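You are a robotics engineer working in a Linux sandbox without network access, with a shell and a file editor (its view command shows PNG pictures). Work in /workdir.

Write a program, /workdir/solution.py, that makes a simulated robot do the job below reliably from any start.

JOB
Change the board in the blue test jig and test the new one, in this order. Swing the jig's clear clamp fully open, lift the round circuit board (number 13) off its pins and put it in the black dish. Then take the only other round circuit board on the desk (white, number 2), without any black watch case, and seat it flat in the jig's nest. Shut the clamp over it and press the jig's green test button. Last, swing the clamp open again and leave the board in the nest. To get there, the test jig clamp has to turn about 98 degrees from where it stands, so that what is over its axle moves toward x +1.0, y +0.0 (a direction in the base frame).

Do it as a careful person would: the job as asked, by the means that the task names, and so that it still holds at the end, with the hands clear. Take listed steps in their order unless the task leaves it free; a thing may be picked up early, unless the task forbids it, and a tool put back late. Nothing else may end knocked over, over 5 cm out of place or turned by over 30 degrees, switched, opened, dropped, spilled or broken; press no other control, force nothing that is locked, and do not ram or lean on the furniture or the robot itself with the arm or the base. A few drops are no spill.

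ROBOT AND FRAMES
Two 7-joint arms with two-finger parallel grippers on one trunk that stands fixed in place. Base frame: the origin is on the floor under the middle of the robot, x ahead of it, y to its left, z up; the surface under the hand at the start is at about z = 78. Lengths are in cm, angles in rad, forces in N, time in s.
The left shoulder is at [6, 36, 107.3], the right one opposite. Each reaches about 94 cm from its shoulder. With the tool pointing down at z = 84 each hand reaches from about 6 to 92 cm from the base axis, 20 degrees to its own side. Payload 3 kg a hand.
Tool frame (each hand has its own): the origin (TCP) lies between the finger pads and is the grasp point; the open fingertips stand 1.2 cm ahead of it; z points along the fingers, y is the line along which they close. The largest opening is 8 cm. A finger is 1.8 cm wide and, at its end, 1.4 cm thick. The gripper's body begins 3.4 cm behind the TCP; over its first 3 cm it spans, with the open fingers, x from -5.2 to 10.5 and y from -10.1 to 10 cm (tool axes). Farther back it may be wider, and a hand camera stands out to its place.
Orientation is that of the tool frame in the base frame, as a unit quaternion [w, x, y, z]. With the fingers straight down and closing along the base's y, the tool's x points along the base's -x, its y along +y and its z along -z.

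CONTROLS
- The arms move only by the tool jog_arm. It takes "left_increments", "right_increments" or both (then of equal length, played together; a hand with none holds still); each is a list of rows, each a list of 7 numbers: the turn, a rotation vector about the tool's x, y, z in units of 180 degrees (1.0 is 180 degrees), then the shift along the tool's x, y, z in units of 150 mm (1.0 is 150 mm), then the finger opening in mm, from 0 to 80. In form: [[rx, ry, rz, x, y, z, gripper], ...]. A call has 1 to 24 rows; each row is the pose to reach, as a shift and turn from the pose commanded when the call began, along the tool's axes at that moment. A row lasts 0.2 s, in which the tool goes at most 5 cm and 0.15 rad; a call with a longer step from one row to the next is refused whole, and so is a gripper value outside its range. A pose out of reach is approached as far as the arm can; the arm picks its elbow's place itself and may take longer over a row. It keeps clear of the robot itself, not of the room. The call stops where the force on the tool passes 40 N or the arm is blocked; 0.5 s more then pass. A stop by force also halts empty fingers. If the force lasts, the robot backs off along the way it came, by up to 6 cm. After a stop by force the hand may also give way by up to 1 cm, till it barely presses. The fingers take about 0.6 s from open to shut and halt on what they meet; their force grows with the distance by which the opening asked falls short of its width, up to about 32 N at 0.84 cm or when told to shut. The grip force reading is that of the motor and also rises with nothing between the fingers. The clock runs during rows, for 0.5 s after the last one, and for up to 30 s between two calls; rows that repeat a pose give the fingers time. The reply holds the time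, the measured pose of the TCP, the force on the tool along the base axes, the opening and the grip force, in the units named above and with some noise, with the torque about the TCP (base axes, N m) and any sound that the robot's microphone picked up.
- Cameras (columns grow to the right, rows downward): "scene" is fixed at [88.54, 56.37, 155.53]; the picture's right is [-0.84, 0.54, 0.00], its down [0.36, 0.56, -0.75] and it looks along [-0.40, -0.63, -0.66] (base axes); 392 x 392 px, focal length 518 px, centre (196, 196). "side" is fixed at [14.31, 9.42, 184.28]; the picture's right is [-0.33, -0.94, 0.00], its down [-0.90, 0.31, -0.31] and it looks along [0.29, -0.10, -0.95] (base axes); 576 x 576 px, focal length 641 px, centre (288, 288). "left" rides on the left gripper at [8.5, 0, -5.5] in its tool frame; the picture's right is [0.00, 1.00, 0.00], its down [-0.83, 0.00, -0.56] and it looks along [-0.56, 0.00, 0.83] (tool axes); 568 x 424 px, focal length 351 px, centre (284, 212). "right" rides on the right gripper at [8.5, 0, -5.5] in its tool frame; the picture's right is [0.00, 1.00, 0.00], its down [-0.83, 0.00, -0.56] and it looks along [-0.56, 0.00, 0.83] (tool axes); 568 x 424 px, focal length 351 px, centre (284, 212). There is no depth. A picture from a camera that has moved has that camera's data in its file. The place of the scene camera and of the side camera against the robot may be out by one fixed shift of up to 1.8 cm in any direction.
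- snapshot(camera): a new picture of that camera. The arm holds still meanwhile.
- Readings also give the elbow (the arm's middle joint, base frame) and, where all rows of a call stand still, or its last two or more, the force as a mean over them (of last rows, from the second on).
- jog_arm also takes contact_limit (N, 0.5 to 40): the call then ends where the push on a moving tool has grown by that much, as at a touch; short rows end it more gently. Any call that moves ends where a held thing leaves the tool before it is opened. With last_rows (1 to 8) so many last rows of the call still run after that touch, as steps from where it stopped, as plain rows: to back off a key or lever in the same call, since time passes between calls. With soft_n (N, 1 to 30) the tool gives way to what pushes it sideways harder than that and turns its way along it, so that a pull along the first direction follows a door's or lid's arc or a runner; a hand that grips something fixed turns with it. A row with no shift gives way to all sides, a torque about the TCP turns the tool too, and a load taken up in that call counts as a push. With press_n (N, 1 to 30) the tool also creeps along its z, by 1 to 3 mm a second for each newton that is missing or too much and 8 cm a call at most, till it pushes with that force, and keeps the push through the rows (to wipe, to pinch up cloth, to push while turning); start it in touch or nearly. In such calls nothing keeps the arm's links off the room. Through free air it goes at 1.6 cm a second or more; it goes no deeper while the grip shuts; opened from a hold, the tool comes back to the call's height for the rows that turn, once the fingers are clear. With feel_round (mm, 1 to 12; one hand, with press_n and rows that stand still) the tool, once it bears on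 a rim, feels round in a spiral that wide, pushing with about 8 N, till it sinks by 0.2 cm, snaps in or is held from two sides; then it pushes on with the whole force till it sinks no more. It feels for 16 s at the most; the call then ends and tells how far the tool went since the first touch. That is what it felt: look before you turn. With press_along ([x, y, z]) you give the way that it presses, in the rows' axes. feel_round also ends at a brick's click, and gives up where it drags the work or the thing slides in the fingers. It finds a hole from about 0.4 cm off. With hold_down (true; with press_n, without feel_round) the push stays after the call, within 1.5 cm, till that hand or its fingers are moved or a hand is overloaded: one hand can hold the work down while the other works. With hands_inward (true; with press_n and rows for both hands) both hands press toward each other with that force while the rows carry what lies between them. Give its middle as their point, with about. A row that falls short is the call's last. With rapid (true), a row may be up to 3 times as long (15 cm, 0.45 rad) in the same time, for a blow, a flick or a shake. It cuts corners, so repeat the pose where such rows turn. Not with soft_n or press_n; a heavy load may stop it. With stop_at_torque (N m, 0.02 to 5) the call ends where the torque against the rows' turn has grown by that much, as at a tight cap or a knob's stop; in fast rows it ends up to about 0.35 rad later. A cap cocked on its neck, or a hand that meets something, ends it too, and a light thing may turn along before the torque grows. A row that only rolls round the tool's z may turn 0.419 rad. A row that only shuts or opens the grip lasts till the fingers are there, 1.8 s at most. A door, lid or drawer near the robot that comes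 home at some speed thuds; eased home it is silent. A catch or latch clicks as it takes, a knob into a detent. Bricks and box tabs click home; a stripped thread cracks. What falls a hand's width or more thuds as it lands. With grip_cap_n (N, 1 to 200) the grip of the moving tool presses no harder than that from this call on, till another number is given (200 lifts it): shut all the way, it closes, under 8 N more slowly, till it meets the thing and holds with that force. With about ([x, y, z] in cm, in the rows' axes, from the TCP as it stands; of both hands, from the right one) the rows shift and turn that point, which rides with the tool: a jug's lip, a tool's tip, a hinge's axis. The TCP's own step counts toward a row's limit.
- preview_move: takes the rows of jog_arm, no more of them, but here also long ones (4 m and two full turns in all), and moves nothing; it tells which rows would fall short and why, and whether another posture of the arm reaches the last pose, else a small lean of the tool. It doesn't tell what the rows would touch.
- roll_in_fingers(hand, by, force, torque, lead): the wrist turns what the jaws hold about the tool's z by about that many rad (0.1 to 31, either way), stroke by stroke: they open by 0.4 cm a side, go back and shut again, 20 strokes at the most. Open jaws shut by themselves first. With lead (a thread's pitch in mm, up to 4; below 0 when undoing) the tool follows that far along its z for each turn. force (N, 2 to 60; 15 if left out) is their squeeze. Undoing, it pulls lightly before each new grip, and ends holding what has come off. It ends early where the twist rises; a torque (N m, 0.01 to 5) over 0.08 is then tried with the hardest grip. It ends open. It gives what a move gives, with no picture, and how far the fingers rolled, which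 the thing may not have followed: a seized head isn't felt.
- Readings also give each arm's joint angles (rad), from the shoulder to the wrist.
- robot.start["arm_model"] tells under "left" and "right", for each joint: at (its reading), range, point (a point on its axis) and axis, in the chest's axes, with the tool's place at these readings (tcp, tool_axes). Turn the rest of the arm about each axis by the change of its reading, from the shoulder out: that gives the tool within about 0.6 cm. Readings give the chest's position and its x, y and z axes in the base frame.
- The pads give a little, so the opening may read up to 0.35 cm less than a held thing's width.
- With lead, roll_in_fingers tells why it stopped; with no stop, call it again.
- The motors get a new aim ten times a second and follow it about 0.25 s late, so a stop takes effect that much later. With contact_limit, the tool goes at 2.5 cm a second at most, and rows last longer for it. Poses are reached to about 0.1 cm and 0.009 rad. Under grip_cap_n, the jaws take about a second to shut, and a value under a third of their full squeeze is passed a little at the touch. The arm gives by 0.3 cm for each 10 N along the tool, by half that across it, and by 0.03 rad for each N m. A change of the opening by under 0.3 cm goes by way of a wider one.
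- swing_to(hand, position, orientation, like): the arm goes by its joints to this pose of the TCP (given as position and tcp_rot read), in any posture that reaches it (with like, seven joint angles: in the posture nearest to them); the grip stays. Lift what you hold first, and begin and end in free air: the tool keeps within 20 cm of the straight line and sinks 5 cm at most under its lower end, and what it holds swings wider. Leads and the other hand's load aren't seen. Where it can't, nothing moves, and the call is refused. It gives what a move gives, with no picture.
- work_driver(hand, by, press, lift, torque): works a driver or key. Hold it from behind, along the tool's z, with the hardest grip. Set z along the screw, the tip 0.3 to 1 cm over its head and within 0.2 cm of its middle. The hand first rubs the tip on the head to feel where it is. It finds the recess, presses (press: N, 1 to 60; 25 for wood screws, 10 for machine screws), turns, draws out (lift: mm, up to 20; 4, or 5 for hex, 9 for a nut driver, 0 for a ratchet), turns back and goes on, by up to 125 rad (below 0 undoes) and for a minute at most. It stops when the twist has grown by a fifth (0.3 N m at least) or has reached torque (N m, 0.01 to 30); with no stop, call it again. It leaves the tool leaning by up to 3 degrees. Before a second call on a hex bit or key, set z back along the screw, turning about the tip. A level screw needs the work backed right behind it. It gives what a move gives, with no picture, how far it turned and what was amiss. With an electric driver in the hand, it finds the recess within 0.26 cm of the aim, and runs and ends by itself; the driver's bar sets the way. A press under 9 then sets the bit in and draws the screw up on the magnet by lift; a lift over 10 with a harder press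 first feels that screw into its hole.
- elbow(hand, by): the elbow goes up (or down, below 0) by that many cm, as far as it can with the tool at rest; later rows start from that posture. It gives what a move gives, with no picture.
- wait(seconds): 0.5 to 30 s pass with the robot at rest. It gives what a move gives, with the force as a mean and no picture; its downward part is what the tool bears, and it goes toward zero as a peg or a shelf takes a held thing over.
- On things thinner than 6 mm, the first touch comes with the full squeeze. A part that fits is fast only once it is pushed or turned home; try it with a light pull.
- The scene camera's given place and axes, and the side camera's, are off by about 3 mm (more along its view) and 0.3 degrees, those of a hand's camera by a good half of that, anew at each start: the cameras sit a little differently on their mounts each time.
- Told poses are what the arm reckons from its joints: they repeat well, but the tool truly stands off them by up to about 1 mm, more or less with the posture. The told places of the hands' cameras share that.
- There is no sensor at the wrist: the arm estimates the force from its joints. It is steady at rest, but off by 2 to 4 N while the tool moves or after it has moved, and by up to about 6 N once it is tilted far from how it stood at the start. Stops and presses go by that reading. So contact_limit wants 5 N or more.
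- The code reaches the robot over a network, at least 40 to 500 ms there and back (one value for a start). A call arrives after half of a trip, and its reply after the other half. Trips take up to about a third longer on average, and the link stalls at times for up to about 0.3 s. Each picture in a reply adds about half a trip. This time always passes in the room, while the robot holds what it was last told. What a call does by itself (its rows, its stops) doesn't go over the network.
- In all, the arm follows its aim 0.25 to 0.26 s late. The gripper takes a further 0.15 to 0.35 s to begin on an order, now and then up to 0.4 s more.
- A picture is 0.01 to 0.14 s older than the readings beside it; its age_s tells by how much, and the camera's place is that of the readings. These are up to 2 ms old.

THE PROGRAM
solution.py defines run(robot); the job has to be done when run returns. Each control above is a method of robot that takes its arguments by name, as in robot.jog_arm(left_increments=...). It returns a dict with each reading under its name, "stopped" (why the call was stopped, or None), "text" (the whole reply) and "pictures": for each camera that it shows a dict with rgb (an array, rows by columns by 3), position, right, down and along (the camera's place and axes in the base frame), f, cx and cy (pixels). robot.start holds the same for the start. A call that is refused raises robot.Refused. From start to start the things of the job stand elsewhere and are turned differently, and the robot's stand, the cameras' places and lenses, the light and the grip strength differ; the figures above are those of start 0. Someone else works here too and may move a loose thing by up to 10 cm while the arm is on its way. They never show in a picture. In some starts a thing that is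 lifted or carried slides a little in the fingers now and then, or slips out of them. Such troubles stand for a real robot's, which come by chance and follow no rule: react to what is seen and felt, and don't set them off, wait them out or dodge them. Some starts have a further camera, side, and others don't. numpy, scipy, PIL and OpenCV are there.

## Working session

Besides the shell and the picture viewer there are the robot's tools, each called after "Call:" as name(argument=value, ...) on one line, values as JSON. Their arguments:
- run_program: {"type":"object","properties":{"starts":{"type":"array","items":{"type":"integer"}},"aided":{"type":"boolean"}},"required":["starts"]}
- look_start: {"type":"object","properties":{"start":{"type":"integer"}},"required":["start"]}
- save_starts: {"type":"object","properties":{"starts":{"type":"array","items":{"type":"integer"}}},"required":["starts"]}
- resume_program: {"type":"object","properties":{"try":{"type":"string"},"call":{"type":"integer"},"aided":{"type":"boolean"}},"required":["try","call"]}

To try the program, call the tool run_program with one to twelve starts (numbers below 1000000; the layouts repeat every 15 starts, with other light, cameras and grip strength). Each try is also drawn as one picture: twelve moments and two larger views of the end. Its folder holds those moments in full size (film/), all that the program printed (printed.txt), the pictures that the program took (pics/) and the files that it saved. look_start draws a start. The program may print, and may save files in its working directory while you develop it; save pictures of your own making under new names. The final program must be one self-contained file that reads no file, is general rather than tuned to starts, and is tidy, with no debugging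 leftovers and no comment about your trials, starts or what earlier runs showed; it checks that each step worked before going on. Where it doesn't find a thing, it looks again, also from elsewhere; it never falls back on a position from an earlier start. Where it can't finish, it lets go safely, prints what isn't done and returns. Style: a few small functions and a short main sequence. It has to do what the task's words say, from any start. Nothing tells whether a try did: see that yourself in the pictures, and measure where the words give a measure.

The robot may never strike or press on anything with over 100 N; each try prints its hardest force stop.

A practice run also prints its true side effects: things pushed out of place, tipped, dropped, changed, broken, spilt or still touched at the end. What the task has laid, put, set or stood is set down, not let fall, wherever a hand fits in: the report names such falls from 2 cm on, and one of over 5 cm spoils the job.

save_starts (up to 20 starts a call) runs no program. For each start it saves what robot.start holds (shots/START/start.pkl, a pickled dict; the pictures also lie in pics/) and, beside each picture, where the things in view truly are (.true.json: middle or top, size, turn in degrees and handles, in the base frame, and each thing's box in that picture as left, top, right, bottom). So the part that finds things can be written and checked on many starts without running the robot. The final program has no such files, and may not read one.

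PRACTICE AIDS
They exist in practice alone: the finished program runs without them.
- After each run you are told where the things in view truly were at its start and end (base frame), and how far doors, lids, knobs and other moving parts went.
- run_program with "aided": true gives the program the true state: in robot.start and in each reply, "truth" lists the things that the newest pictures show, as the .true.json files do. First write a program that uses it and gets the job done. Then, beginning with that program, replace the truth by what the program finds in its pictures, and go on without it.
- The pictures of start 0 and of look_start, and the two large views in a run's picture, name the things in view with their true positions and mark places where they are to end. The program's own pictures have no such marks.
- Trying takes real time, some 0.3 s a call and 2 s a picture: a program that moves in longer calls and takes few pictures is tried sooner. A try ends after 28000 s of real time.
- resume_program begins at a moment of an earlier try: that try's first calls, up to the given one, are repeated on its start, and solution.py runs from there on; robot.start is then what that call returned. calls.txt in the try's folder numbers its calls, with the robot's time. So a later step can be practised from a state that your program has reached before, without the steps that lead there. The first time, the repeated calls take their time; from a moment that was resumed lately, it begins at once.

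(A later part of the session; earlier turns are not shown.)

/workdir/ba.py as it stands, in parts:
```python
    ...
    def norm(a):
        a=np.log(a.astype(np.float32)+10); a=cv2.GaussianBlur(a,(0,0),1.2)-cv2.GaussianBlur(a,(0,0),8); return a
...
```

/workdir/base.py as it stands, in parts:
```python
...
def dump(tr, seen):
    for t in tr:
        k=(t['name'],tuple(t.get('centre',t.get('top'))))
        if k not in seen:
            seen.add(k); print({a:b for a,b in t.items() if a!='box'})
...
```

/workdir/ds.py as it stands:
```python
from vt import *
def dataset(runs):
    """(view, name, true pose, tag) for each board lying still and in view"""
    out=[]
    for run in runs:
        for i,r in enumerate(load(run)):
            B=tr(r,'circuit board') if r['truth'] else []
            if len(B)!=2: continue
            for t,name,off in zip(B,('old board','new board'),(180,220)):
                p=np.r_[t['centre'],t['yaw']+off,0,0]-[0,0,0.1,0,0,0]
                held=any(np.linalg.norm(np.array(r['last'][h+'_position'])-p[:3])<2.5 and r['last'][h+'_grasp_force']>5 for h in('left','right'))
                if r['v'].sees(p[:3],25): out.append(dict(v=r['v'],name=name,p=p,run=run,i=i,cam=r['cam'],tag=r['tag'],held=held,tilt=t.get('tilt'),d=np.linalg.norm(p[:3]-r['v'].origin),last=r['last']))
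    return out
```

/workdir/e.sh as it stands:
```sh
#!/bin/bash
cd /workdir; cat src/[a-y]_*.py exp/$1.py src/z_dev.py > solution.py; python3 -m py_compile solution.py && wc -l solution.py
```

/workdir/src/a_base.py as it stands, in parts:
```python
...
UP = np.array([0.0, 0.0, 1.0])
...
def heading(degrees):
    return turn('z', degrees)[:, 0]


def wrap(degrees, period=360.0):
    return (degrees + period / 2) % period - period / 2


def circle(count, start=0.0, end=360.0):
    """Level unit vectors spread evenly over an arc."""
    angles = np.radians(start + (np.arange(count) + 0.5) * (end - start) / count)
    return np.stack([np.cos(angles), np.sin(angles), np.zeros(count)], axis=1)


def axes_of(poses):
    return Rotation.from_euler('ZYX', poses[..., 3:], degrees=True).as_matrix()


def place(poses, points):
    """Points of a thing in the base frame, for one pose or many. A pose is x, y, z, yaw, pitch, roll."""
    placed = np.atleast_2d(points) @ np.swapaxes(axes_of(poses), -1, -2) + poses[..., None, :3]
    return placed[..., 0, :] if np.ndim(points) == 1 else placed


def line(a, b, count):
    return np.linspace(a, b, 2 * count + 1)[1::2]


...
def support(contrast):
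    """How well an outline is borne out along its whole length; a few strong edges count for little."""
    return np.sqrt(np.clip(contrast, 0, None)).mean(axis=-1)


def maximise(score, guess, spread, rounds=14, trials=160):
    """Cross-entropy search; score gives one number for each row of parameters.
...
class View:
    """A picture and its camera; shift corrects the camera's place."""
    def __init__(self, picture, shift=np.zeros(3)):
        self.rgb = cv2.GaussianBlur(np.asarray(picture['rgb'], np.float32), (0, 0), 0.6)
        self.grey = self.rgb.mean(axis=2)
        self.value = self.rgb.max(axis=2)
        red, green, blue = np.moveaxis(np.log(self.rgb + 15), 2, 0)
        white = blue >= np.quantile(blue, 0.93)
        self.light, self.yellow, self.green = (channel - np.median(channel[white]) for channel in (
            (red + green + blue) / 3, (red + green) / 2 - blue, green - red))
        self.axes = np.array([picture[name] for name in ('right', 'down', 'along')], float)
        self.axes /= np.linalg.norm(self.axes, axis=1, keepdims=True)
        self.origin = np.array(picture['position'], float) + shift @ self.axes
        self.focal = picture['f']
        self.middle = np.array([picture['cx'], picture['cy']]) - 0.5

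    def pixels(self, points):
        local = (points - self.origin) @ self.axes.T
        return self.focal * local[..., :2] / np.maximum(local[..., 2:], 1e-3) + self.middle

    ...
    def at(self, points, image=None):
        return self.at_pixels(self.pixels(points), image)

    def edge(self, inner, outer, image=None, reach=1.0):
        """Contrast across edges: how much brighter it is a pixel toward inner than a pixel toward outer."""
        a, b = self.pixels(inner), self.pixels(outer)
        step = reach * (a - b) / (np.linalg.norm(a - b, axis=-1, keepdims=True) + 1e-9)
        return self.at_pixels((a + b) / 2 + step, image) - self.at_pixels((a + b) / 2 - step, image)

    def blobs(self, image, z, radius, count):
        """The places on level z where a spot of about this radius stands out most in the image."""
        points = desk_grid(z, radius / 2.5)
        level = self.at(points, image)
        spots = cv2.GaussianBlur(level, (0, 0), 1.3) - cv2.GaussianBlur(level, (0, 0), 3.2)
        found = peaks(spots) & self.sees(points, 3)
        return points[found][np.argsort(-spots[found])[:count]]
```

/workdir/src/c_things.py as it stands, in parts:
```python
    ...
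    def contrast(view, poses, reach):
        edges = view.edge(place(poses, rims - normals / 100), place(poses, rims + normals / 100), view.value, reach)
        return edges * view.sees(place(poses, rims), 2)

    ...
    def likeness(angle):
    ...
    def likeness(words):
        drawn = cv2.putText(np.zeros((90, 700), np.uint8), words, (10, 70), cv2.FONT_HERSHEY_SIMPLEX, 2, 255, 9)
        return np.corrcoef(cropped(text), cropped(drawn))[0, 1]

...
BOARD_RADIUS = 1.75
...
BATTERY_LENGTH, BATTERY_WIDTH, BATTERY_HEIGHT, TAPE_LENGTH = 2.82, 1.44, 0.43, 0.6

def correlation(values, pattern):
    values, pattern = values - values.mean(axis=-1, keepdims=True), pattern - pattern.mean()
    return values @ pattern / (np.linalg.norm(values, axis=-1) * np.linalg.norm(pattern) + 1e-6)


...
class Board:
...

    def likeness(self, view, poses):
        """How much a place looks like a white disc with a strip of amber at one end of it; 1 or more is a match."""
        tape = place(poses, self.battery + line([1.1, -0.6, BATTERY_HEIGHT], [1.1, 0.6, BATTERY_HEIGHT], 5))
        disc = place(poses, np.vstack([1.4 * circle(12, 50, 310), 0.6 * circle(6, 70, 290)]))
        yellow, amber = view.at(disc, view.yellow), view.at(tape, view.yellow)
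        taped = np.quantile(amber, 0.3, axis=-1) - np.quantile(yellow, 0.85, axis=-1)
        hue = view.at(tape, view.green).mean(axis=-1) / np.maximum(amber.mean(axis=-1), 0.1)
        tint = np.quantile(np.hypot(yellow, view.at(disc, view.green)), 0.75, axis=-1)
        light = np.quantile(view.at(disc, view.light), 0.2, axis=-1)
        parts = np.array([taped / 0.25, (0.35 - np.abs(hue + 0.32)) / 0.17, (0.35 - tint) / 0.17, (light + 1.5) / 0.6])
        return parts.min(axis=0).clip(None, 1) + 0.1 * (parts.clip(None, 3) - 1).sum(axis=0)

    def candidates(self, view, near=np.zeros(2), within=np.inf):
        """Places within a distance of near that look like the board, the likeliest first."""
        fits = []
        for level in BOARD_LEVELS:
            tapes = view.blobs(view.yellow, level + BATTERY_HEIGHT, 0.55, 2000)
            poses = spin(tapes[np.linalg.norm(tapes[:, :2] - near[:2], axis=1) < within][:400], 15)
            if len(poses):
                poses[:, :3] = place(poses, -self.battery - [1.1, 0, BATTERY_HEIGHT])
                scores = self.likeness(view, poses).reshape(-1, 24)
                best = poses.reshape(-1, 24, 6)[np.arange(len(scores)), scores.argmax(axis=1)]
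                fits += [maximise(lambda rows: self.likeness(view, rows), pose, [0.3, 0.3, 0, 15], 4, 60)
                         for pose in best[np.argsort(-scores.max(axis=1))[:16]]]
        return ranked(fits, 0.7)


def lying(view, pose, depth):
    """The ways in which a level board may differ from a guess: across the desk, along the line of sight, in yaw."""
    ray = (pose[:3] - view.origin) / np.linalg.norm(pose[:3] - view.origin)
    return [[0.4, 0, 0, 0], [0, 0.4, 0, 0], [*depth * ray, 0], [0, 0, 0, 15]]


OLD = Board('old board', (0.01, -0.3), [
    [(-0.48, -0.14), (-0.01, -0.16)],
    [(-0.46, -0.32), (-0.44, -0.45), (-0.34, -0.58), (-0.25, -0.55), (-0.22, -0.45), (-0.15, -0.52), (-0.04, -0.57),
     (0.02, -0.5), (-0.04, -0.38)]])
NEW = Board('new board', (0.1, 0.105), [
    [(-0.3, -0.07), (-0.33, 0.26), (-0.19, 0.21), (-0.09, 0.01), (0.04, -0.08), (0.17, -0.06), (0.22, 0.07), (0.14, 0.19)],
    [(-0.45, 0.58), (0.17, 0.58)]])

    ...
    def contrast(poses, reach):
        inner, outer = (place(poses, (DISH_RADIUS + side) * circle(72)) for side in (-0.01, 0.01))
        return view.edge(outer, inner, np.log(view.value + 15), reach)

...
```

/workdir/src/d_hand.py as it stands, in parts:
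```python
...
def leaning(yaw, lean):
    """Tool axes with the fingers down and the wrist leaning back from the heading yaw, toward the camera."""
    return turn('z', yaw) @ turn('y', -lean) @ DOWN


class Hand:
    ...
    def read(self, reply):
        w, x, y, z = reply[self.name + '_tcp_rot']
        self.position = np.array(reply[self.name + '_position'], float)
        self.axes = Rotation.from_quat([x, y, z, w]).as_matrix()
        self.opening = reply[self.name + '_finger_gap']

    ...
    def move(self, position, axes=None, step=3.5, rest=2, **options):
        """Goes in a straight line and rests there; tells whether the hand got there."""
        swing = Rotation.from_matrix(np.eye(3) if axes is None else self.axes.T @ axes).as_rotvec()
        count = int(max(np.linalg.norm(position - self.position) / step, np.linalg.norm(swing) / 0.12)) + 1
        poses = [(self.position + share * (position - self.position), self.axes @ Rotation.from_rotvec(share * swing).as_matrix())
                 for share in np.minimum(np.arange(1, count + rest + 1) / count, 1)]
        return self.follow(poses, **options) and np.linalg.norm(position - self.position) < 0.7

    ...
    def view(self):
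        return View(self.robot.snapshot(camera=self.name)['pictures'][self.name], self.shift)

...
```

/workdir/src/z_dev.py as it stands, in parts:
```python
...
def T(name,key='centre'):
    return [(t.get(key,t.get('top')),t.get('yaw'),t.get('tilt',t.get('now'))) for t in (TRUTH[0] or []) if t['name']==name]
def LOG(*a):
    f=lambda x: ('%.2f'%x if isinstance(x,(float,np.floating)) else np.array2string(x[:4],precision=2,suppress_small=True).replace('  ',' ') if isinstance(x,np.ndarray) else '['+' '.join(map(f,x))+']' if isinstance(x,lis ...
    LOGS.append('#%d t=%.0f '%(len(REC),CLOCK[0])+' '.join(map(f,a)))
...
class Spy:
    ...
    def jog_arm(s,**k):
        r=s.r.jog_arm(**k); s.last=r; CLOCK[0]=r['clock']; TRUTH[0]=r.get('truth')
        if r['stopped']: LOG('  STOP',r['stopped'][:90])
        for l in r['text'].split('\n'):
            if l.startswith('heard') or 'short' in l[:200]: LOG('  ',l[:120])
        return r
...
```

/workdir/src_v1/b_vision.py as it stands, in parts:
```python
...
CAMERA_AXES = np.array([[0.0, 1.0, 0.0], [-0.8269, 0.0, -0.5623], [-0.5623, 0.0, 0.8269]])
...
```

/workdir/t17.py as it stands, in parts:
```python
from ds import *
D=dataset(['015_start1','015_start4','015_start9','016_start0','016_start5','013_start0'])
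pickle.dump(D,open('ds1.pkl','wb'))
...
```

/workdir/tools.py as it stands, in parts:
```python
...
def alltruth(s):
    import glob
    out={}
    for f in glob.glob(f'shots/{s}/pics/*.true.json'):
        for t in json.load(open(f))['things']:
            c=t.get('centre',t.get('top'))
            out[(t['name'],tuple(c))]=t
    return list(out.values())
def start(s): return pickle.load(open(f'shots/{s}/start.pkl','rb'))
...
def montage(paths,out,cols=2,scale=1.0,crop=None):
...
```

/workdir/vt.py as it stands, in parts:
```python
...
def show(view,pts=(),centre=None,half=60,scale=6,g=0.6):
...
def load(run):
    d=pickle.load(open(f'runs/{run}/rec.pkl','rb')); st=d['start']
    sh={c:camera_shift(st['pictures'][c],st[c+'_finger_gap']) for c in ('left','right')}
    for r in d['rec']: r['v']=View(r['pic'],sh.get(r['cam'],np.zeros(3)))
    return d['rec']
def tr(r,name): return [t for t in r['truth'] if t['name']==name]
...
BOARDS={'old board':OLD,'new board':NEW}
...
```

```bash
cd /workdir && python3 - <<'EOF'
p='/workdir/src/c_things.py'; s=open(p).read()
a=s.index('def correlation('); b=s.index('    def likeness(self, view, poses):\n        """How much a place looks like a white')
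s=s[:a]+'''def trace(strokes, count):
    """Points spread along strokes on top of the battery, and the normals to the left of them."""
    corners = [np.column_stack([stroke, np.full(len(stroke), BATTERY_HEIGHT)]) for stroke in strokes]
    runs = [line(a, b, count) for stroke in corners for a, b in zip(stroke, stroke[1:])]
    normals = np.vstack([np.cross(UP, np.gradient(run, axis=0)) for run in runs])
    return np.vstack(runs), normals / np.linalg.norm(normals, axis=1, keepdims=True)


class Board:
    """A white disc under a battery that has amber tape round one end, a dark seam along each side and a number on it."""

    def __init__(self, name, battery, number):
        self.name, self.battery = name, np.array([*battery, 0.0])
        front, half = BATTERY_LENGTH / 2, BATTERY_WIDTH / 2
        back = front - TAPE_LENGTH
        self.tape = trace([np.add(battery, [[back, -half], [back, half], [front, half], [front, -half], [back, -half]])], 7)
        self.seams = trace([np.add(battery, [[-1.25, side], [0.5, side]]) for side in (-half, half)], 12)
        self.number = trace(number, 3)

'''+s[b:]
a=s.index('    def candidates(self')
s=s[:a]+'''    def contrast(self, view, poses, reach):
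        """Contrast along the tape's outline, the seams, the number and the disc's rim."""
        def darkness(points, normals):
            left, middle, right = (view.at(place(poses, points + side * reach * normals), view.light) for side in (-0.12, 0, 0.12))
            return np.minimum(left, right) - middle

        first = np.atleast_2d(poses)[0]
        points, normals = self.tape
        shows_wall = (normals @ ((view.origin - first[:3]) @ axes_of(first)) > 0) & (normals[:, 0] > -0.5)
        points = points - 0.28 * np.outer(shows_wall, UP)
        tape = view.edge(place(poses, points - normals / 100), place(poses, points + normals / 100), view.yellow, reach)
        inner, outer = (place(poses, (BOARD_RADIUS + side) * circle(60)) for side in (-0.01, 0.01))
        rim = np.maximum(view.edge(inner, outer, view.light, reach), 0) - view.edge(inner, outer, view.yellow, reach)
        return tape, darkness(*self.seams), darkness(*self.number), rim

    def fit(self, views, guess, ways):
        """The pose, searched for in the given ways, that best puts outlines and marks where the pictures have them."""
        def score(poses, reach):
            return sum(weight * support(part) for view in views
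                       for weight, part in zip((1, 1, 1, 0.5), self.contrast(view, poses, reach)))

        pose, _ = maximise(lambda rows: score(rows, 1.7), guess, ways, 5, 300)
        return maximise(lambda rows: score(rows, 1), pose, 0.3 * np.array(ways), 11, 120)[0]

    def evidence(self, view, pose):
        """How well the tape, the seams and the number are all borne out."""
        return np.prod([support(part) for part in self.contrast(view, pose, 1.3)[:3]]) ** (1 / 3)

'''+s[a:]
s=s.replace("""    return [[0.4, 0, 0, 0], [0, 0.4, 0, 0], [*depth * ray, 0], [0, 0, 0, 15]]""","""    return [[0.3, 0, 0, 0], [0, 0.3, 0, 0], [*depth * ray, 0], [*0.4 * heading(pose[3] - 90), 20]]""")
s=s.replace("""(0.22, 0.07), (0.14, 0.19)],
    [(-0.45, 0.58), (0.17, 0.58)]])""","""(0.22, 0.07), (0.14, 0.19)],
    [(-0.45, 0.58), (-0.15, 0.58), (0.17, 0.58)]])""")
open(p,'w').write(s)
EOF
cat > t19.py <<'EOF'
from vt import *
import time
D=pickle.load(open('ds1.pkl','rb'))
for k,d in enumerate(D):
    if d['held'] or d['cam'] not in('left','right') or d['d']>36: continue
    if d['name']=='old board' and k%4: continue
    if d['run']=='013_start0' and d['i']>27: continue
    v=d['v']; B=BOARDS[d['name']]; O=OLD if B is NEW else NEW
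    el=np.degrees(np.arcsin((v.origin[2]-d['p'][2])/d['d']))
    if el<50 and d['d']<20: continue
    if el<35: continue
    t=time.time(); C=B.candidates(v,d['p'],12)
    F=[B.fit([v],c,lying(v,c,0.7)) for c in C[:16]]; E=[B.evidence(v,f) for f in F]
    ok=[np.linalg.norm(v.pixels(f[:3])-v.pixels(d['p'][:3]))*d['d']/351<0.7 and abs(wrap(f[3]-d['p'][3]))<8 for f in F]
    te=max([e for e,o in zip(E,ok) if o],default=0); fe=max([e for e,o in zip(E,ok) if not o],default=0)
    g=O.fit([v],d['p'],lying(v,d['p'],1)); q=B.fit([v],d['p'],lying(v,d['p'],1))
    best=F[int(np.argmax(E))] if F else d['p']*0
    print(d['name'][:3],d['run'][2:],d['i'],'d%.0f el%.0f z%.1f'%(d['d'],el,d['p'][2]),'rank',ok.index(True) if any(ok) else None,'true %.2f (%.2f) false %.2f other %.2f'%(te,B.evidence(v,q),fe,O.evidence(v,g)),'dz %.1f'%(best[2]-d['p'][2]),np.array([support(x) for x in B.contrast(v,q,1.3)]),np.array([support(x) for x in O.contrast(v,g,1.3)])[2])
EOF
python3 t19.py | cut -c1-140
```

```text
old 5_start1 6 d22 el64 z82.4 rank 2 true 0.58 (0.59) false 0.34 other 0.41 dz 0.0 [0.67 0.62 0.49 0.56] 0.17582504
new 5_start1 18 d24 el60 z79.4 rank 3 true 0.44 (0.43) false 0.27 other 0.20 dz 0.2 [0.6  0.32 0.43 0.91] 0.048998408
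new 5_start1 19 d19 el61 z79.4 rank 0 true 0.63 (0.63) false 0.22 other 0.35 dz 0.1 [0.65 0.58 0.68 0.96] 0.13284193
old 5_start1 48 d23 el73 z78.7 rank 0 true 0.50 (0.50) false 0.23 other 0.37 dz 0.3 [0.69 0.49 0.37 1.13] 0.15366007
old 5_start4 3 d23 el59 z82.4 rank 0 true 0.53 (0.53) false 0.27 other 0.38 dz 0.1 [0.69 0.57 0.38 0.51] 0.13616766
old 5_start4 7 d19 el59 z82.4 rank 2 true 0.51 (0.51) false 0.30 other 0.18 dz 0.1 [0.62 0.43 0.49 0.62] 0.11549505
old 5_start4 10 d27 el82 z78.7 rank 0 true 0.36 (0.36) false 0.10 other 0.20 dz 0.8 [0.71 0.43 0.16 1.22] 0.09125105
new 5_start4 12 d22 el60 z79.4 rank 5 true 0.50 (0.50) false 0.24 other 0.18 dz 0.2 [0.64 0.36 0.53 0.91] 0.11390009
new 5_start4 13 d19 el60 z79.4 rank 0 true 0.64 (0.64) false 0.19 other 0.34 dz 0.2 [0.64 0.62 0.65 0.92] 0.109254725
old 5_start4 31 d23 el81 z78.7 rank 0 true 0.37 (0.37) false 0.26 other 0.20 dz 0.5 [0.73 0.41 0.16 1.23] 0.10234267
old 5_start4 44 d23 el81 z78.7 rank 0 true 0.57 (0.57) false 0.26 other 0.39 dz 0.5 [0.73 0.67 0.38 1.23] 0.12891997
new 5_start9 11 d24 el60 z79.4 rank 5 true 0.59 (0.59) false 0.25 other 0.21 dz 0.2 [0.63 0.51 0.62 0.95] 0.20978151
new 5_start9 12 d19 el60 z79.4 rank 0 true 0.73 (0.73) false 0.18 other 0.43 dz 0.1 [0.64 0.77 0.79 0.96] 0.16501273
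new 5_start9 15 d34 el42 z78.3 rank 0 true 0.50 (0.50) false 0.27 other 0.29 dz 0.3 [0.7  0.51 0.36 0.49] 0.0692586
old 5_start9 27 d33 el77 z78.7 rank 0 true 0.36 (0.35) false 0.00 other 0.21 dz 1.6 [0.7  0.35 0.18 1.24] 0.13042785
old 5_start9 32 d24 el78 z78.7 rank 0 true 0.55 (0.54) false 0.12 other 0.18 dz -0.0 [0.73 0.55 0.39 1.08] 0.061197758
old 5_start9 35 d28 el81 z78.7 rank 0 true 0.60 (0.60) false 0.14 other 0.18 dz 0.7 [0.71 0.77 0.39 1.11] 0.110110186
old 5_start9 38 d24 el87 z78.7 rank 0 true 0.58 (0.58) false 0.17 other 0.22 dz 0.3 [0.77 0.6  0.43 1.06] 0.10235666
old 5_start9 45 d24 el79 z78.7 rank 0 true 0.59 (0.59) false 0.13 other 0.23 dz 0.1 [0.74 0.61 0.46 1.17] 0.10427638
new 6_start0 4 d23 el60 z79.4 rank 3 true 0.39 (0.40) false 0.24 other 0.17 dz -0.1 [0.5  0.23 0.55 0.79] 0.03098104
new 6_start0 5 d19 el61 z79.4 rank 0 true 0.65 (0.65) false 0.21 other 0.37 dz 0.1 [0.61 0.63 0.71 0.92] 0.1453346
new 6_start0 10 d19 el60 z78.3 rank 4 true 0.60 (0.60) false 0.33 other 0.35 dz 0.2 [0.63 0.48 0.72 0.63] 0.14224628
new 6_start0 11 d22 el64 z78.3 rank 2 true 0.48 (0.48) false 0.25 other 0.26 dz -0.2 [0.69 0.28 0.55 0.59] 0.07744419
new 6_start0 12 d30 el67 z78.3 rank 4 true 0.41 (0.41) false 0.25 other 0.21 dz 0.1 [0.67 0.24 0.43 0.52] 0.05722652
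new 6_start0 17 d19 el60 z78.3 rank 6 true 0.59 (0.59) false 0.29 other 0.21 dz 0.1 [0.64 0.45 0.71 0.9 ] 0.042034548
new 6_start0 18 d22 el65 z78.3 rank 2 true 0.47 (0.47) false 0.31 other 0.25 dz -0.1 [0.69 0.26 0.59 0.77] 0.23372516
new 6_start0 19 d31 el69 z78.3 rank 1 true 0.45 (0.45) false 0.25 other 0.27 dz 0.3 [0.69 0.33 0.4  0.74] 0.085418224
new 6_start5 5 d23 el62 z79.4 rank 1 true 0.25 (0.25) false 0.24 other 0.12 dz 1.3 [0.55 0.1  0.27 0.81] 0.014130206
new 6_start5 6 d20 el60 z79.4 rank 0 true 0.49 (0.49) false 0.16 other 0.24 dz 0.3 [0.61 0.42 0.47 0.86] 0.05866833
new 6_start5 11 d19 el60 z78.3 rank 2 true 0.45 (0.45) false 0.23 other 0.24 dz 0.4 [0.61 0.32 0.46 0.49] 0.077825055
new 6_start5 12 d22 el63 z78.3 rank 0 true 0.37 (0.37) false 0.22 other 0.23 dz 0.0 [0.65 0.25 0.3  0.47] 0.16622631
new 6_start5 13 d31 el67 z78.3 rank 0 true 0.32 (0.32) false 0.26 other 0.13 dz 0.5 [0.63 0.21 0.24 0.38] 0.018253028
new 6_start5 18 d19 el60 z78.3 rank 2 true 0.45 (0.45) false 0.26 other 0.18 dz 0.4 [0.63 0.29 0.48 0.84] 0.03892782
new 6_start5 19 d22 el65 z78.3 rank 0 true 0.41 (0.41) false 0.28 other 0.20 dz 0.4 [0.65 0.34 0.31 0.8 ] 0.037033018
new 6_start5 20 d31 el69 z78.3 rank 0 true 0.33 (0.32) false 0.21 other 0.14 dz 0.2 [0.64 0.27 0.19 0.68] 0.1508953
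new 6_start5 25 d19 el60 z78.3 rank 1 true 0.53 (0.54) false 0.27 other 0.28 dz 0.3 [0.64 0.5  0.48 0.79] 0.07225759
old 6_start5 26 d27 el39 z82.4 rank 0 true 0.40 (0.40) false 0.05 other 0.29 dz -0.4 [0.53 0.49 0.25 0.39] 0.090784855
new 6_start5 26 d23 el67 z78.3 rank None true 0.00 (0.42) false 0.26 other 0.17 dz -0.2 [0.62 0.33 0.37 0.76] 0.02823088
new 6_start5 27 d31 el70 z78.3 rank 1 true 0.26 (0.25) false 0.25 other 0.23 dz -0.4 [0.63 0.18 0.15 0.59] 0.16903733
old 3_start0 1 d22 el59 z82.4 rank 1 true 0.39 (0.39) false 0.33 other 0.14 dz 0.1 [0.66 0.27 0.34 0.51] 0.06628385
new 3_start0 11 d35 el57 z79.4 rank 0 true 0.37 (0.37) false 0.20 other 0.15 dz 1.5 [0.64 0.32 0.24 0.92] 0.1499404
new 3_start0 12 d18 el72 z79.4 rank 1 true 0.53 (0.53) false 0.22 other 0.25 dz -0.1 [0.64 0.32 0.71 0.96] 0.081829615
new 3_start0 13 d17 el60 z79.4 rank 3 true 0.55 (0.55) false 0.24 other 0.22 dz -0.1 [0.54 0.45 0.7  0.83] 0.05407532
new 3_start0 26 d22 el53 z82.4 rank 2 true 0.58 (0.58) false 0.29 other 0.30 dz 0.1 [0.71 0.52 0.54 0.47] 0.071081504
new 3_start0 27 d22 el59 z82.4 rank 1 true 0.52 (0.52) false 0.33 other 0.25 dz 0.2 [0.69 0.4  0.5  0.49] 0.060443122
```

```bash
cd /workdir && python3 - <<'EOF'
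p='/workdir/src/a_base.py'; s=open(p).read()
s=s.replace("""        self.axes = np.array([picture""","""        self.amber = self.yellow - 2.5 * np.abs(self.green + 0.32 * self.yellow)
        self.axes = np.array([picture""",1)
open(p,'w').write(s)
p='/workdir/src/c_things.py'; s=open(p).read()
s=s.replace("view.blobs(view.yellow, level","view.blobs(view.amber, level").replace("< within][:400], 15)","< within][:150], 15)")
open(p,'w').write(s)
EOF
cat > t20.py <<'EOF'
from ds import *
import time
D=dataset(['015_start9','016_start0','016_start5']); pickle.dump(D,open('ds2.pkl','wb'))
D=[d for d in D if not d['held'] and d['d']>25 and d['name']=='new board' and d['p'][2]<79]
seen=set(); E=[]
for d in D:
    k=(d['run'],d['cam'],tuple(d['p'][:2]),round(d['d']/5))
    if k not in seen: seen.add(k); E.append(d)
for s in range(15):
    st=start(s); T=[t for t in alltruth(s) if t['name']=='circuit board' and t['centre'][2]<81][0]['centre']
    for c in('side','scene'): E.append(dict(v=View(st['pictures'][c]),p=np.r_[T,130,0,0],run='shot%d'%s,i=0,cam=c,d=100))
for d in E:
    v=d['v']; t=time.time(); C=NEW.candidates(v)
    F=[NEW.fit([v],c,lying(v,c,0.5)) for c in C[:16]]
    tol=3 if d['d']>60 else 1
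    ok=np.array([np.linalg.norm(v.pixels(f[:3])-v.pixels(d['p'][:3]))*np.linalg.norm(f[:3]-v.origin)/v.focal<tol for f in F])
    P=np.array([[support(x) for x in NEW.contrast(v,f,1.3)] for f in F]).reshape(-1,4)
    def rank(sc):
        if not ok.any(): return None
        out=[]
        for i in np.argsort(-sc):
            if ok[i]: return len(out)
            if all(np.linalg.norm(v.pixels(F[i][:3])-v.pixels(o[:3]))>8 for o in out): out.append(F[i])
    print(d['run'][-8:],d['i'],d['cam'],'d%.0f'%d['d'],'n',len(C),'rank like',rank(-np.arange(len(F))),'evid',rank(P[:,:3].prod(1)),'sum',rank(P@[1,1,1,.5]),'%.1fs'%(time.time()-t))
EOF
python3 t20.py | cut -c1-140
```

```text
5_start9 15 left d34 n 26 rank like 0 evid 0 sum 0 1.4s
5_start9 16 left d38 n 27 rank like 0 evid 0 sum 0 1.4s
5_start9 17 side d114 n 30 rank like None evid None sum None 1.4s
5_start9 20 scene d87 n 32 rank like 0 evid 0 sum 1 1.4s
5_start9 24 right d36 n 30 rank like 0 evid 0 sum 0 1.4s
6_start0 12 right d30 n 22 rank like 8 evid 0 sum 0 1.4s
6_start0 13 side d121 n 32 rank like 3 evid 0 sum 0 1.4s
6_start0 14 scene d101 n 31 rank like 0 evid 5 sum 6 1.4s
6_start0 19 right d31 n 23 rank like 7 evid 0 sum 0 1.4s
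6_start0 20 side d119 n 32 rank like None evid None sum None 1.4s
6_start0 21 scene d101 n 31 rank like 3 evid 4 sum 0 1.4s
6_start5 13 right d31 n 26 rank like 2 evid 0 sum 0 1.4s
6_start5 14 side d137 n 31 rank like 1 evid 1 sum 0 1.4s
6_start5 15 scene d88 n 29 rank like 1 evid 1 sum 1 1.4s
6_start5 20 right d31 n 28 rank like 3 evid 0 sum 0 1.4s
6_start5 21 side d137 n 30 rank like 1 evid 0 sum 0 1.4s
6_start5 22 scene d90 n 29 rank like 1 evid 0 sum 0 1.4s
6_start5 27 right d31 n 27 rank like 1 evid 0 sum 0 1.5s
6_start5 28 side d138 n 32 rank like 1 evid 0 sum 0 1.5s
6_start5 29 scene d91 n 26 rank like None evid None sum None 1.5s
shot0 0 side d100 n 32 rank like 8 evid 5 sum 0 1.5s
shot0 0 scene d100 n 32 rank like 0 evid 1 sum 0 1.5s
shot1 0 side d100 n 32 rank like None evid None sum None 1.5s
shot1 0 scene d100 n 28 rank like 1 evid 1 sum 0 1.6s
shot2 0 side d100 n 24 rank like 5 evid 5 sum 2 1.6s
shot2 0 scene d100 n 32 rank like 2 evid 6 sum 0 1.6s
shot3 0 side d100 n 25 rank like None evid None sum None 1.6s
shot3 0 scene d100 n 32 rank like None evid None sum None 1.6s
shot4 0 side d100 n 21 rank like 5 evid 1 sum 3 1.6s
shot4 0 scene d100 n 28 rank like 0 evid 8 sum 0 1.7s
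shot5 0 side d100 n 28 rank like None evid None sum None 1.7s
shot5 0 scene d100 n 31 rank like 0 evid 9 sum 0 1.7s
shot6 0 side d100 n 20 rank like 3 evid 0 sum 0 1.7s
shot6 0 scene d100 n 30 rank like 0 evid 0 sum 0 1.7s
shot7 0 side d100 n 23 rank like None evid None sum None 1.7s
shot7 0 scene d100 n 23 rank like 0 evid 1 sum 0 1.7s
shot8 0 side d100 n 19 rank like 3 evid 0 sum 0 1.7s
shot8 0 scene d100 n 27 rank like 0 evid 1 sum 0 1.7s
shot9 0 side d100 n 29 rank like None evid None sum None 1.7s
shot9 0 scene d100 n 32 rank like 0 evid 0 sum 0 1.8s
shot10 0 side d100 n 23 rank like 4 evid 0 sum 0 1.7s
shot10 0 scene d100 n 32 rank like 2 evid 0 sum 0 1.7s
shot11 0 side d100 n 19 rank like 5 evid 9 sum 3 1.8s
shot11 0 scene d100 n 32 rank like None evid None sum None 1.8s
shot12 0 side d100 n 28 rank like 8 evid 1 sum 3 1.7s
shot12 0 scene d100 n 23 rank like 0 evid 0 sum 0 1.6s
shot13 0 side d100 n 29 rank like 1 evid 0 sum 0 1.6s
shot13 0 scene d100 n 32 rank like 3 evid 3 sum 0 1.5s
shot14 0 side d100 n 32 rank like 5 evid 0 sum 0 1.5s
shot14 0 scene d100 n 27 rank like 0 evid 0 sum 0 1.5s
```

```bash
cd /workdir && python3 - <<'EOF'
p='/workdir/src/c_things.py'; s=open(p).read()
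s=s.replace("""        parts = np.array([taped / 0.25,""","""        rim, beyond = (np.log(view.at(place(poses, radius * circle(24)), view.rgb) + 15) for radius in (1.45, 2.15))
        outline = np.quantile(np.abs(rim - beyond).max(axis=-1), 0.25, axis=-1)
        parts = np.array([taped / 0.25,""")
s=s.replace("""+ 0.1 * (parts.clip(None, 3) - 1).sum(axis=0)""","""+ 0.1 * (parts.clip(None, 3) - 1).sum(axis=0) + np.minimum(outline, 0.4)""")
s=s.replace("view.blobs(view.amber, level","view.blobs(view.IMG, level")
open(p,'w').write(s)
EOF
cat > t21.py <<'EOF'
from ds import *
import time,sys
D=pickle.load(open('ds2.pkl','rb'))
D=[d for d in D if not d['held'] and d['d']>21 and d['name']=='new board' and d['p'][2]<79]
seen=set(); E=[]
for d in D:
    k=(d['run'],d['cam'],tuple(d['p'][:2]),round(d['d']/5))
    if k not in seen: seen.add(k); E.append(d)
for s in range(15):
    st=start(s); T=[t for t in alltruth(s) if t['name']=='circuit board' and t['centre'][2]<81][0]['centre']
    for c in('side','scene'): E.append(dict(v=View(st['pictures'][c]),p=np.r_[T,130,0,0],run='shot%d'%s,i=0,cam=c,d=100))
out={}
for d in E:
    v=d['v']; v.IMG=eval(sys.argv[1]); C=NEW.candidates(v)
    F=[NEW.fit([v],c,lying(v,c,0.5)) for c in C[:16]]
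    tol=3 if d['d']>60 else 1
    ok=np.array([np.linalg.norm(v.pixels(f[:3])-v.pixels(d['p'][:3]))*np.linalg.norm(f[:3]-v.origin)/v.focal<tol for f in F])
    P=np.array([[support(x) for x in NEW.contrast(v,f,1.3)] for f in F]).reshape(-1,4)
    def rank(sc):
        if not ok.any(): return '-'
        out=[]
        for i in np.argsort(-sc):
            if ok[i]: return str(min(len(out),9))
            if all(np.linalg.norm(v.pixels(F[i][:3])-v.pixels(o[:3]))>8 for o in out): out.append(F[i])
    k=d['cam'] if d['d']>60 else 'hand'
    for n,sc in (('like',-np.arange(len(F))),('sum',P@[1,1,1,.5]),('sum2',P@[1,1,1,1])): out[k,n]=out.get((k,n),'')+rank(sc)
for k in sorted(out): print(k,out[k])
EOF
(python3 t21.py v.amber > a.out &  python3 t21.py v.yellow > b.out; wait); cat a.out; echo; cat b.out
```

```text
('hand', 'like') 0121900200000
('hand', 'sum') 0000000000000
('hand', 'sum2') 0000000000000
('scene', 'like') 14000-000-0000000-000
('scene', 'sum') 15030-000-0000000-000
('scene', 'sum2') 14020-000-0000000-000
('side', 'like') -4-100102-010-1-01300
('side', 'sum') -0-000071-320-0-06500
('side', 'sum2') -0-000030-110-0-03000

('hand', 'like') 0121900200000
('hand', 'sum') 0000100000000
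('hand', 'sum2') 0000100000000
('scene', 'like') 1-030-000000000000000
('scene', 'sum') 1-010-000000000000000
('scene', 'sum2') 1-000-000000000000000
('side', 'like') -61-0060001-001000000
('side', 'sum') -00-0000000-000000000
('side', 'sum2') -00-0000000-000000000
```

```bash
cd /workdir && python3 - <<'EOF'
p='/workdir/src/a_base.py'; s=open(p).read()
s=s.replace("""        self.amber = self.yellow - 2.5 * np.abs(self.green + 0.32 * self.yellow)\n""","")
open(p,'w').write(s)
p='/workdir/src/c_things.py'; s=open(p).read()
s=s.replace("view.blobs(view.IMG, level","view.blobs(view.yellow, level")
open(p,'w').write(s)
EOF
cat > t22.py <<'EOF'
from vt import *
R=load('016_start0')
for t in R[5]['truth']:
    if 'size' in t and t['size'][-1]>1.4 and len(t['size'])==3: print(t['name'],t['centre'],t['size'],t['yaw'])
# in-hand fits
def inhand(run,steep,low,held):
    R=load(run); V=[R[steep]['v'],R[low]['v']]; t=tr(R[steep],'circuit board')[1]; g=np.r_[t['centre'],t['yaw']+220,0,0]-[0,0,.1,0,0,0]
    p=NEW.fit(V,g,lying(V[0],g,0.7)); q=NEW.fit(V,p,np.diag([.2,.2,.2,3,8,8])); print(run,'two-view',p-g,'free',q-p)
    side,edge=180,np.array([-0.32,0,0.14]); ax=leaning(p[3]+side,18); off=(p[:3]-(place(p,NEW.battery+edge)-ax@np.array([.9,0,1.2])))@ax; rel=ax.T@axes_of(p)
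    for i in held:
        l=R[i]['last']; w,x,y,z=l['right_tcp_rot']; A=Rotation.from_quat([x,y,z,w]).as_matrix(); v=R[i]['v']
        e=np.r_[np.array(l['right_position'])+A@off,Rotation.from_matrix(A@rel).as_euler('ZYX',degrees=True)]; B=axes_of(e)
        f=NEW.fit([v],e,[[*0.2*B[:,1],0,0],[*0.2*B[:,2],0,0],[0,0,0,3,0]])
        f2=NEW.fit([v],e,[[*0.2*B[:,1],0,0],[*0.2*B[:,2],0,0],[*0.3*B[:,0],0,0],[0,0,0,3,0],[0,0,0,0,6]])
        print('   ',i,(f-e)[:3]@B,'%.1f'%wrap(f[3]-e[3]),np.array([support(x) for x in NEW.contrast(v,f,1.3)]),'| free',(f2-e)[:3]@B,(f2-e)[3:5])
        ims.append(show(v,[place(f,NEW.tape[0]),place(f,NEW.seams[0]),place(f,NEW.number[0]),place(f,1.75*circle(40))],f[:3],half=70,scale=3,g=0.5))
exec(open('src/d_hand.py').read()); ims=[]
inhand('015_start1',19,20,[21,22,23]); inhand('015_start4',13,14,[15,16,17]); inhand('016_start0',5,6,[7,8,15]); inhand('016_start5',6,7,[8,9,16])
montage(ims,'pics/m.png',4,0.9)
EOF
python3 t22.py
```

```text
parts dish [30.3, -4.6, 79.2] [8.9, 8.7, 2.4] 9.0
wristwatch [67.1, -20.2, 80.2] [5.8, 2.8, 4.3] -90.0
015_start1 two-view [ 0.13  0.   -0.02  1.92  0.    0.  ] free [-0.01  0.    0.   -0.28 -0.4   1.31]
    21 [-0.   -0.05 -0.03] 0.8 [0.53 0.22 0.54 0.26] | free [ 0.05 -0.05 -0.01] [0.55 0.26]
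    22 [ 0.    0.03 -0.  ] 0.9 [0.5  0.32 0.51 0.17] | free [-0.06  0.03 -0.02] [ 0.67 -0.27]
    23 [-0.    0.01 -0.02] 0.3 [0.48 0.32 0.56 0.21] | free [0.1  0.01 0.02] [ 1.04 -0.75]
015_start4 two-view [0.03 0.1  0.02 1.52 0.   0.  ] free [-0.02  0.01  0.01  0.03 -0.39  0.52]
    15 [-0.   -0.04 -0.01] 0.6 [0.43 0.2  0.54 0.19] | free [ 0.19 -0.02  0.06] [-0.59  1.2 ]
    16 [-0.   -0.06  0.05] 0.7 [0.36 0.24 0.51 0.13] | free [ 0.39 -0.04 -0.06] [-0.2  3.1]
    17 [ 0.   -0.07 -0.06] 0.6 [0.35 0.17 0.55 0.11] | free [ 0.16 -0.06  0.01] [0.64 2.13]
016_start0 two-view [ 0.05 -0.11 -0.09  1.02  0.    0.  ] free [-0.   -0.    0.   -0.16  0.48  0.26]
    7 [ 0.    0.15 -0.04] -0.2 [0.45 0.22 0.58 0.23] | free [0.15 0.14 0.02] [ 0.28 -0.99]
    8 [-0.    0.1  -0.05] -0.4 [0.41 0.27 0.54 0.19] | free [0.23 0.09 0.04] [-0.13 -0.95]
    15 [-0.    0.11 -0.17] -3.3 [0.34 0.38 0.51 0.2 ] | free [ 0.06  0.1  -0.15] [ 0.36 -1.85]
016_start5 two-view [0.06 0.15 0.05 0.79 0.   0.  ] free [ 0.   -0.01 -0.   -0.06  0.48  0.32]
    8 [-0.   -0.07 -0.16] 0.1 [0.49 0.25 0.36 0.3 ] | free [ 0.08 -0.05 -0.09] [-0.35  3.42]
    9 [-0.   -0.03 -0.14] 1.0 [0.38 0.34 0.38 0.24] | free [-0.14 -0.04 -0.2 ] [1.01 0.87]
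    16 [-0.    0.01 -0.14] 1.1 [0.42 0.34 0.36 0.23] | free [-0.19  0.   -0.21] [0.67 0.97]
```

View /workdir/pics/m.png

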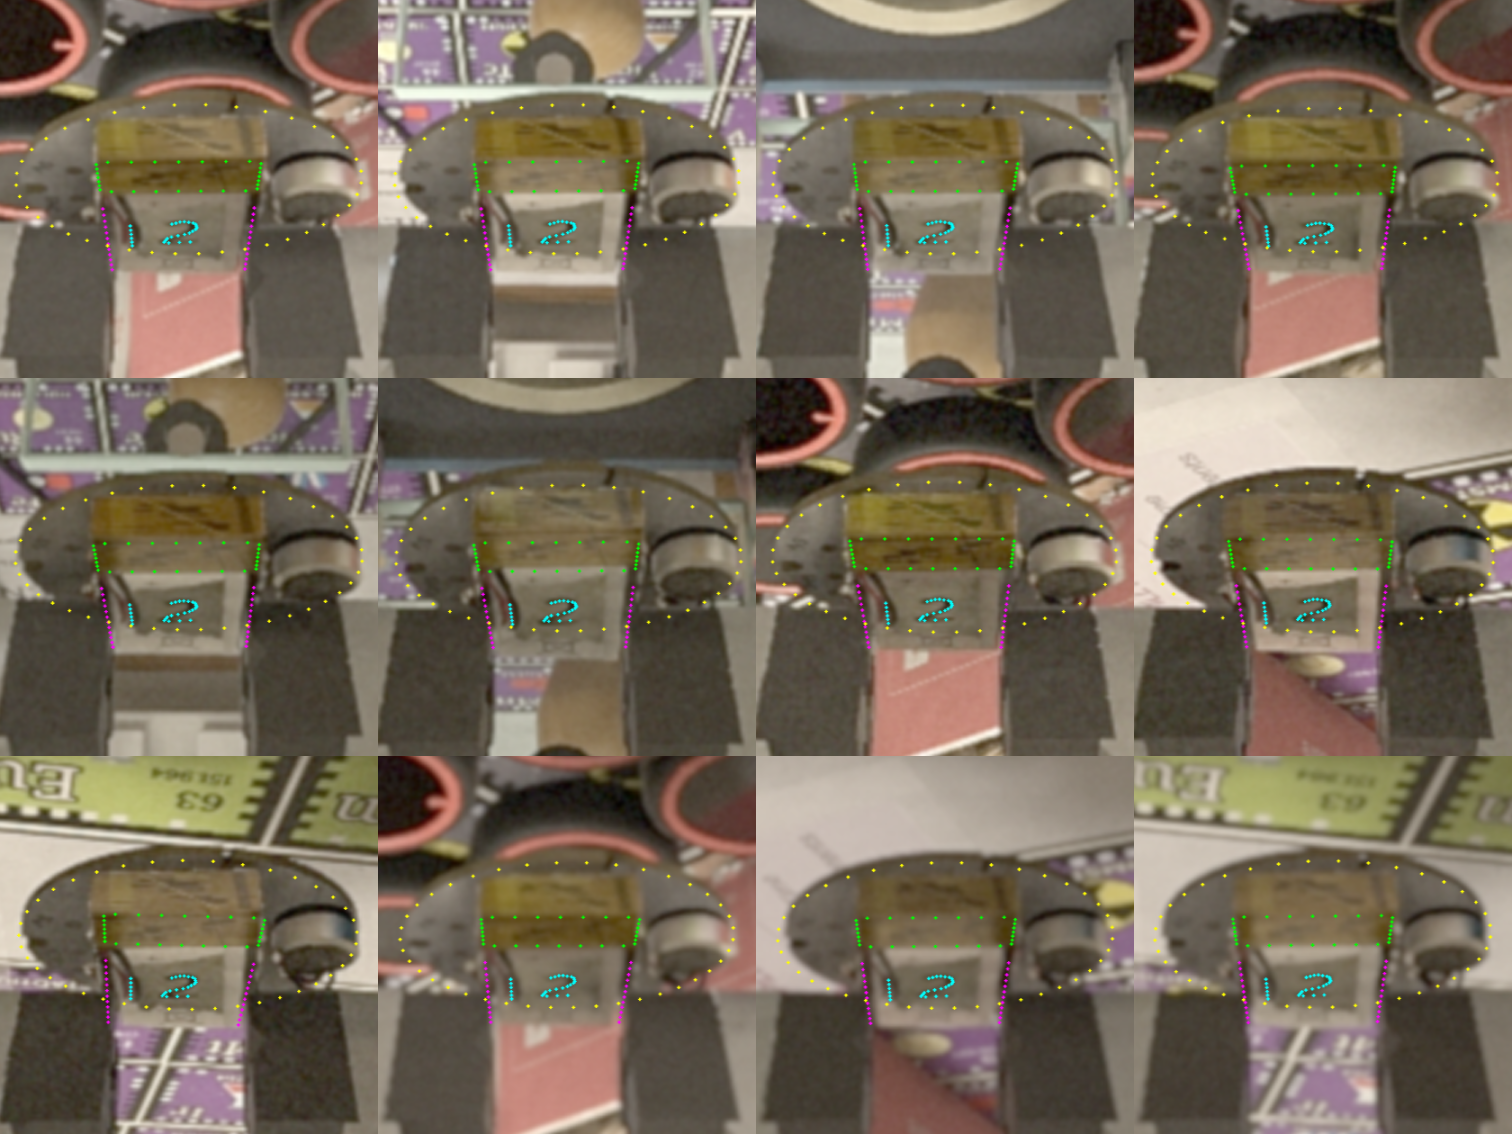

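```bash
cd /workdir && cat > t23.py <<'EOF'
from vt import *
np.set_printoptions(precision=3)
R=load('015_start1')
print(R[21]['pic']['position'],R[21]['pic']['right'],R[21]['pic']['along'],R[21]['last']['right_tcp_rot'],R[21]['last']['right_position'], R[21]['pic'].keys())
for i in range(18,30):
    r=R[i]; cam=r['cam']
    if cam not in('left','right'): continue
    l=r['last']; w,x,y,z=l[cam+'_tcp_rot']; A=Rotation.from_quat([x,y,z,w]).as_matrix()
    C=np.array([r['pic'][k] for k in('right','down','along')])
    print(i,(r['pic']['position']-np.array(l[cam+'_position']))@A, np.degrees(Rotation.from_matrix(CAMERA_AXES.T@C@A).as_rotvec()))
EOF
python3 t23.py; head -c 600 runs/015_start1/pics/$(ls runs/015_start1/pics | grep json | head -1)
```

```text
[68.63 -3.96 86.95] [0.745 0.667 0.002] [ 0.527 -0.587 -0.615] [0.142, 0.404, 0.901, -0.063] [75.03, -11.2, 84.46] dict_keys(['position', 'right', 'down', 'along', 'f', 'cx', 'cy', 'age_s', 'rgb'])
18 [ 8.415 -0.031 -5.395] [0.084 0.044 0.102]
19 [ 8.443  0.065 -5.409] [ 0.114 -0.075  0.102]
20 [ 8.44   0.048 -5.398] [ 0.099 -0.15   0.038]
21 [ 8.432  0.042 -5.337] [ 0.095 -0.03   0.073]
22 [ 8.439 -0.038 -5.392] [ 0.126 -0.074  0.014]
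23 [ 8.463 -0.014 -5.401] [ 0.046 -0.118  0.047]
24 [ 8.433 -0.037 -5.383] [0.079 0.002 0.02 ]
25 [ 8.422 -0.007 -5.39 ] [ 0.073 -0.027  0.04 ]
28 [ 8.409 -0.058 -5.405] [0.143 0.013 0.114]
29 [ 8.41  -0.008 -5.396] [ 0.046 -0.039  0.068]
{"position": [31.67, 38.24, 110.03], "right": [-0.0006, 1.0, 0.0021], "down": [0.8267, -0.0007, 0.5626], "along": [0.5626, 0.002, -0.8267], "f": 351.4, "cx": 284.0, "cy": 212.0, "age_s": 0.076}
```

```bash
cd /workdir && cat > exp/drift.py <<'EOF'

def run(robot):
    R=Hand(robot,'right'); ax=leaning(0,18); P=np.array([67.3,11.5,92.0])
    np.set_printoptions(precision=2)
    def row(d,n=1,rest=0):
        # commanded-relative step d in base frame
        rows=[[0,0,0,*((np.array(d)*min(1,(i+1)/n))@R.axes/15),80] for i in range(n+rest)]
        r=robot.jog_arm(right_increments=np.array(rows).tolist()); R.read(r); return r
    def watch(tag,ref,n=5):
        out=[np.round((R.position-ref)*100).astype(int).tolist()]
        for i in range(n):
            r=robot.wait(seconds=0.5); R.read(r); out.append(np.round((R.position-ref)*100).astype(int).tolist())
        LOG(tag,str(out))
    R.move(P+[0,-20,6],ax); R.move(P+[0,0,6],ax); watch('traverse',P+[0,0,6])
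    ref=R.position.copy(); row([0,0,-6],3,2); watch('down6',ref+[0,0,-6])
    for d in ([0.05,0,0],[0.05,0,0],[-0.05,0,0],[-0.05,0,0],[0,0.05,0],[0,0.05,0],[0,-0.05,0],[0,-0.1,0],[0,0,-0.5],[0,0,-0.5],[0,0,-0.5]):
        ref=R.position.copy(); row(d,3,2); watch(str(d),ref,4)
    ref=R.position.copy(); row([0,0,-1],10,2); watch('slow -1',ref,4)
    ref=R.position.copy()
    for i in range(4):
        row([0,0,0],1,2); LOG('still',(R.position-ref)*100)
EOF
./e.sh drift
```

```text
839 solution.py
```

Call:
run_program(starts=[0], aided=true)

```text
start 0: the program ran to its end; ended at 119 s after 77 calls; force stops 0; side effects: none; picture: runs/017_start0/film.png
truly, at the start (base frame, cm): test jig clamp middle [66.7, 11.5, 83.7], turned to 0.0 degrees (shut 0.0, open 100.0); circuit board middle [66.7, 11.5, 82.5], turned -90.0 degrees; parts dish middle [30.3, -4.6, 79.2], turned 9.0 degrees; circuit board middle [74.6, -20.7, 79.5], turned -90.0 degrees; test jig nest top [66.7, 11.5, 82.0], turned -90.0 degrees; test jig test button middle [58.4, 8.5, 82.1], slid to -0.0 (shut 0.0, open 0.2); charger power switch middle [53.7, 39.9, 81.7], slid to 0.0 (shut 0.0, open 1.2); charger middle [56.5, 31.5, 79.7], turned -90.0 degrees; wristwatch middle [67.1, -20.2, 80.2], turned -90.0 degrees; test jig flash button middle [58.4, 12.9, 82.1], slid to -0.0 (shut 0.0, open 0.2); first part of the stud strap middle [68.2, -16.7, 79.6], turned to -0.3 degrees (shut -40.0, open 40.0); first part of the holed strap middle [69.4, -22.8, 79.6], turned to 0.3 degrees (shut -40.0, open 40.0); twin-tip probe middle [68.0, 34.9, 78.6], turned -90.0 degrees; second part of the stud strap middle [70.2, -15.5, 79.1], turned to -0.1 degrees (shut -40.0, open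 40.0); second part of the holed strap middle [71.4, -21.8, 79.2], turned to 0.4 degrees (shut -40.0, open 40.0); third part of the holed strap middle [72.6, -19.7, 79.0], turned to 0.1 degrees (shut -40.0, open 40.0)
truly, at the end (base frame, cm): test jig clamp middle [66.7, 11.5, 83.7], turned to 0.0 degrees (shut 0.0, open 100.0); circuit board middle [66.7, 11.5, 82.5], turned -90.0 degrees; parts dish middle [30.3, -4.6, 79.2], turned 9.0 degrees; circuit board middle [74.6, -20.7, 79.5], turned -90.0 degrees; test jig nest top [66.7, 11.5, 82.0], turned -90.0 degrees; test jig test button middle [58.4, 8.5, 82.1], slid to -0.0 (shut 0.0, open 0.2); test jig middle [61.5, 8.5, 80.9], turned -90.0 degrees; test jig flash button middle [58.4, 12.9, 82.1], slid to -0.0 (shut 0.0, open 0.2); test jig erase button middle [58.4, 4.1, 82.1], slid to -0.0 (shut 0.0, open 0.2); rubber stamp middle [78.5, 12.5, 81.9], turned -90.0 degrees; test jig power switch middle [54.5, 7.9, 82.7], slid to 1.2 (shut 0.0, open 1.2); label printer print button middle [85.5, 24.9, 83.6], slid to -0.0 (shut 0.0, open 0.2); charger middle [56.5, 31.5, 79.7], turned -90.0 degrees; charger power switch middle [53.7, 39.9, 81.7], slid to 0.0 (shut 0.0, open 1.2); charger cord middle [90.5, 17.3, 78.6]; twin-tip probe middle [68.0, 34.9, 78.6], turned -90.0 degrees
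truly, parts that move: test jig clamp turns from 0 (shut) to 100 (open) degrees: 0 at the start, 0 to 0 on the way, 0 at the end; test jig test button slides from 0 (shut) to 2 (open) mm: -0 at the start, -0 to -0 on the way, -0 at the end; charger power switch slides from 0 (shut) to 12 (open) mm: 0 at the start, 0 to 0 on the way, 0 at the end; test jig flash button slides from 0 (shut) to 2 (open) mm: -0 at the start, -0 to -0 on the way, -0 at the end; first part of the stud strap turns from -40 (shut) to 40 (open) degrees: -0.3 at the start, -0.3 to -0.3 on the way, -0.3 at the end; first part of the holed strap turns from -40 (shut) to 40 (open) degrees: 0.3 at the start, 0.3 to 0.3 on the way, 0.3 at the end; second part of the stud strap turns from -40 (shut) to 40 (open) degrees: -0.1 at the start, -0.1 to -0.1 on the way, -0.1 at the end; second part of the holed strap turns from -40 (shut) to 40 (open) degrees: 0.4 at the start, 0.4 to 0.4 on the way, 0.4 at the end
```

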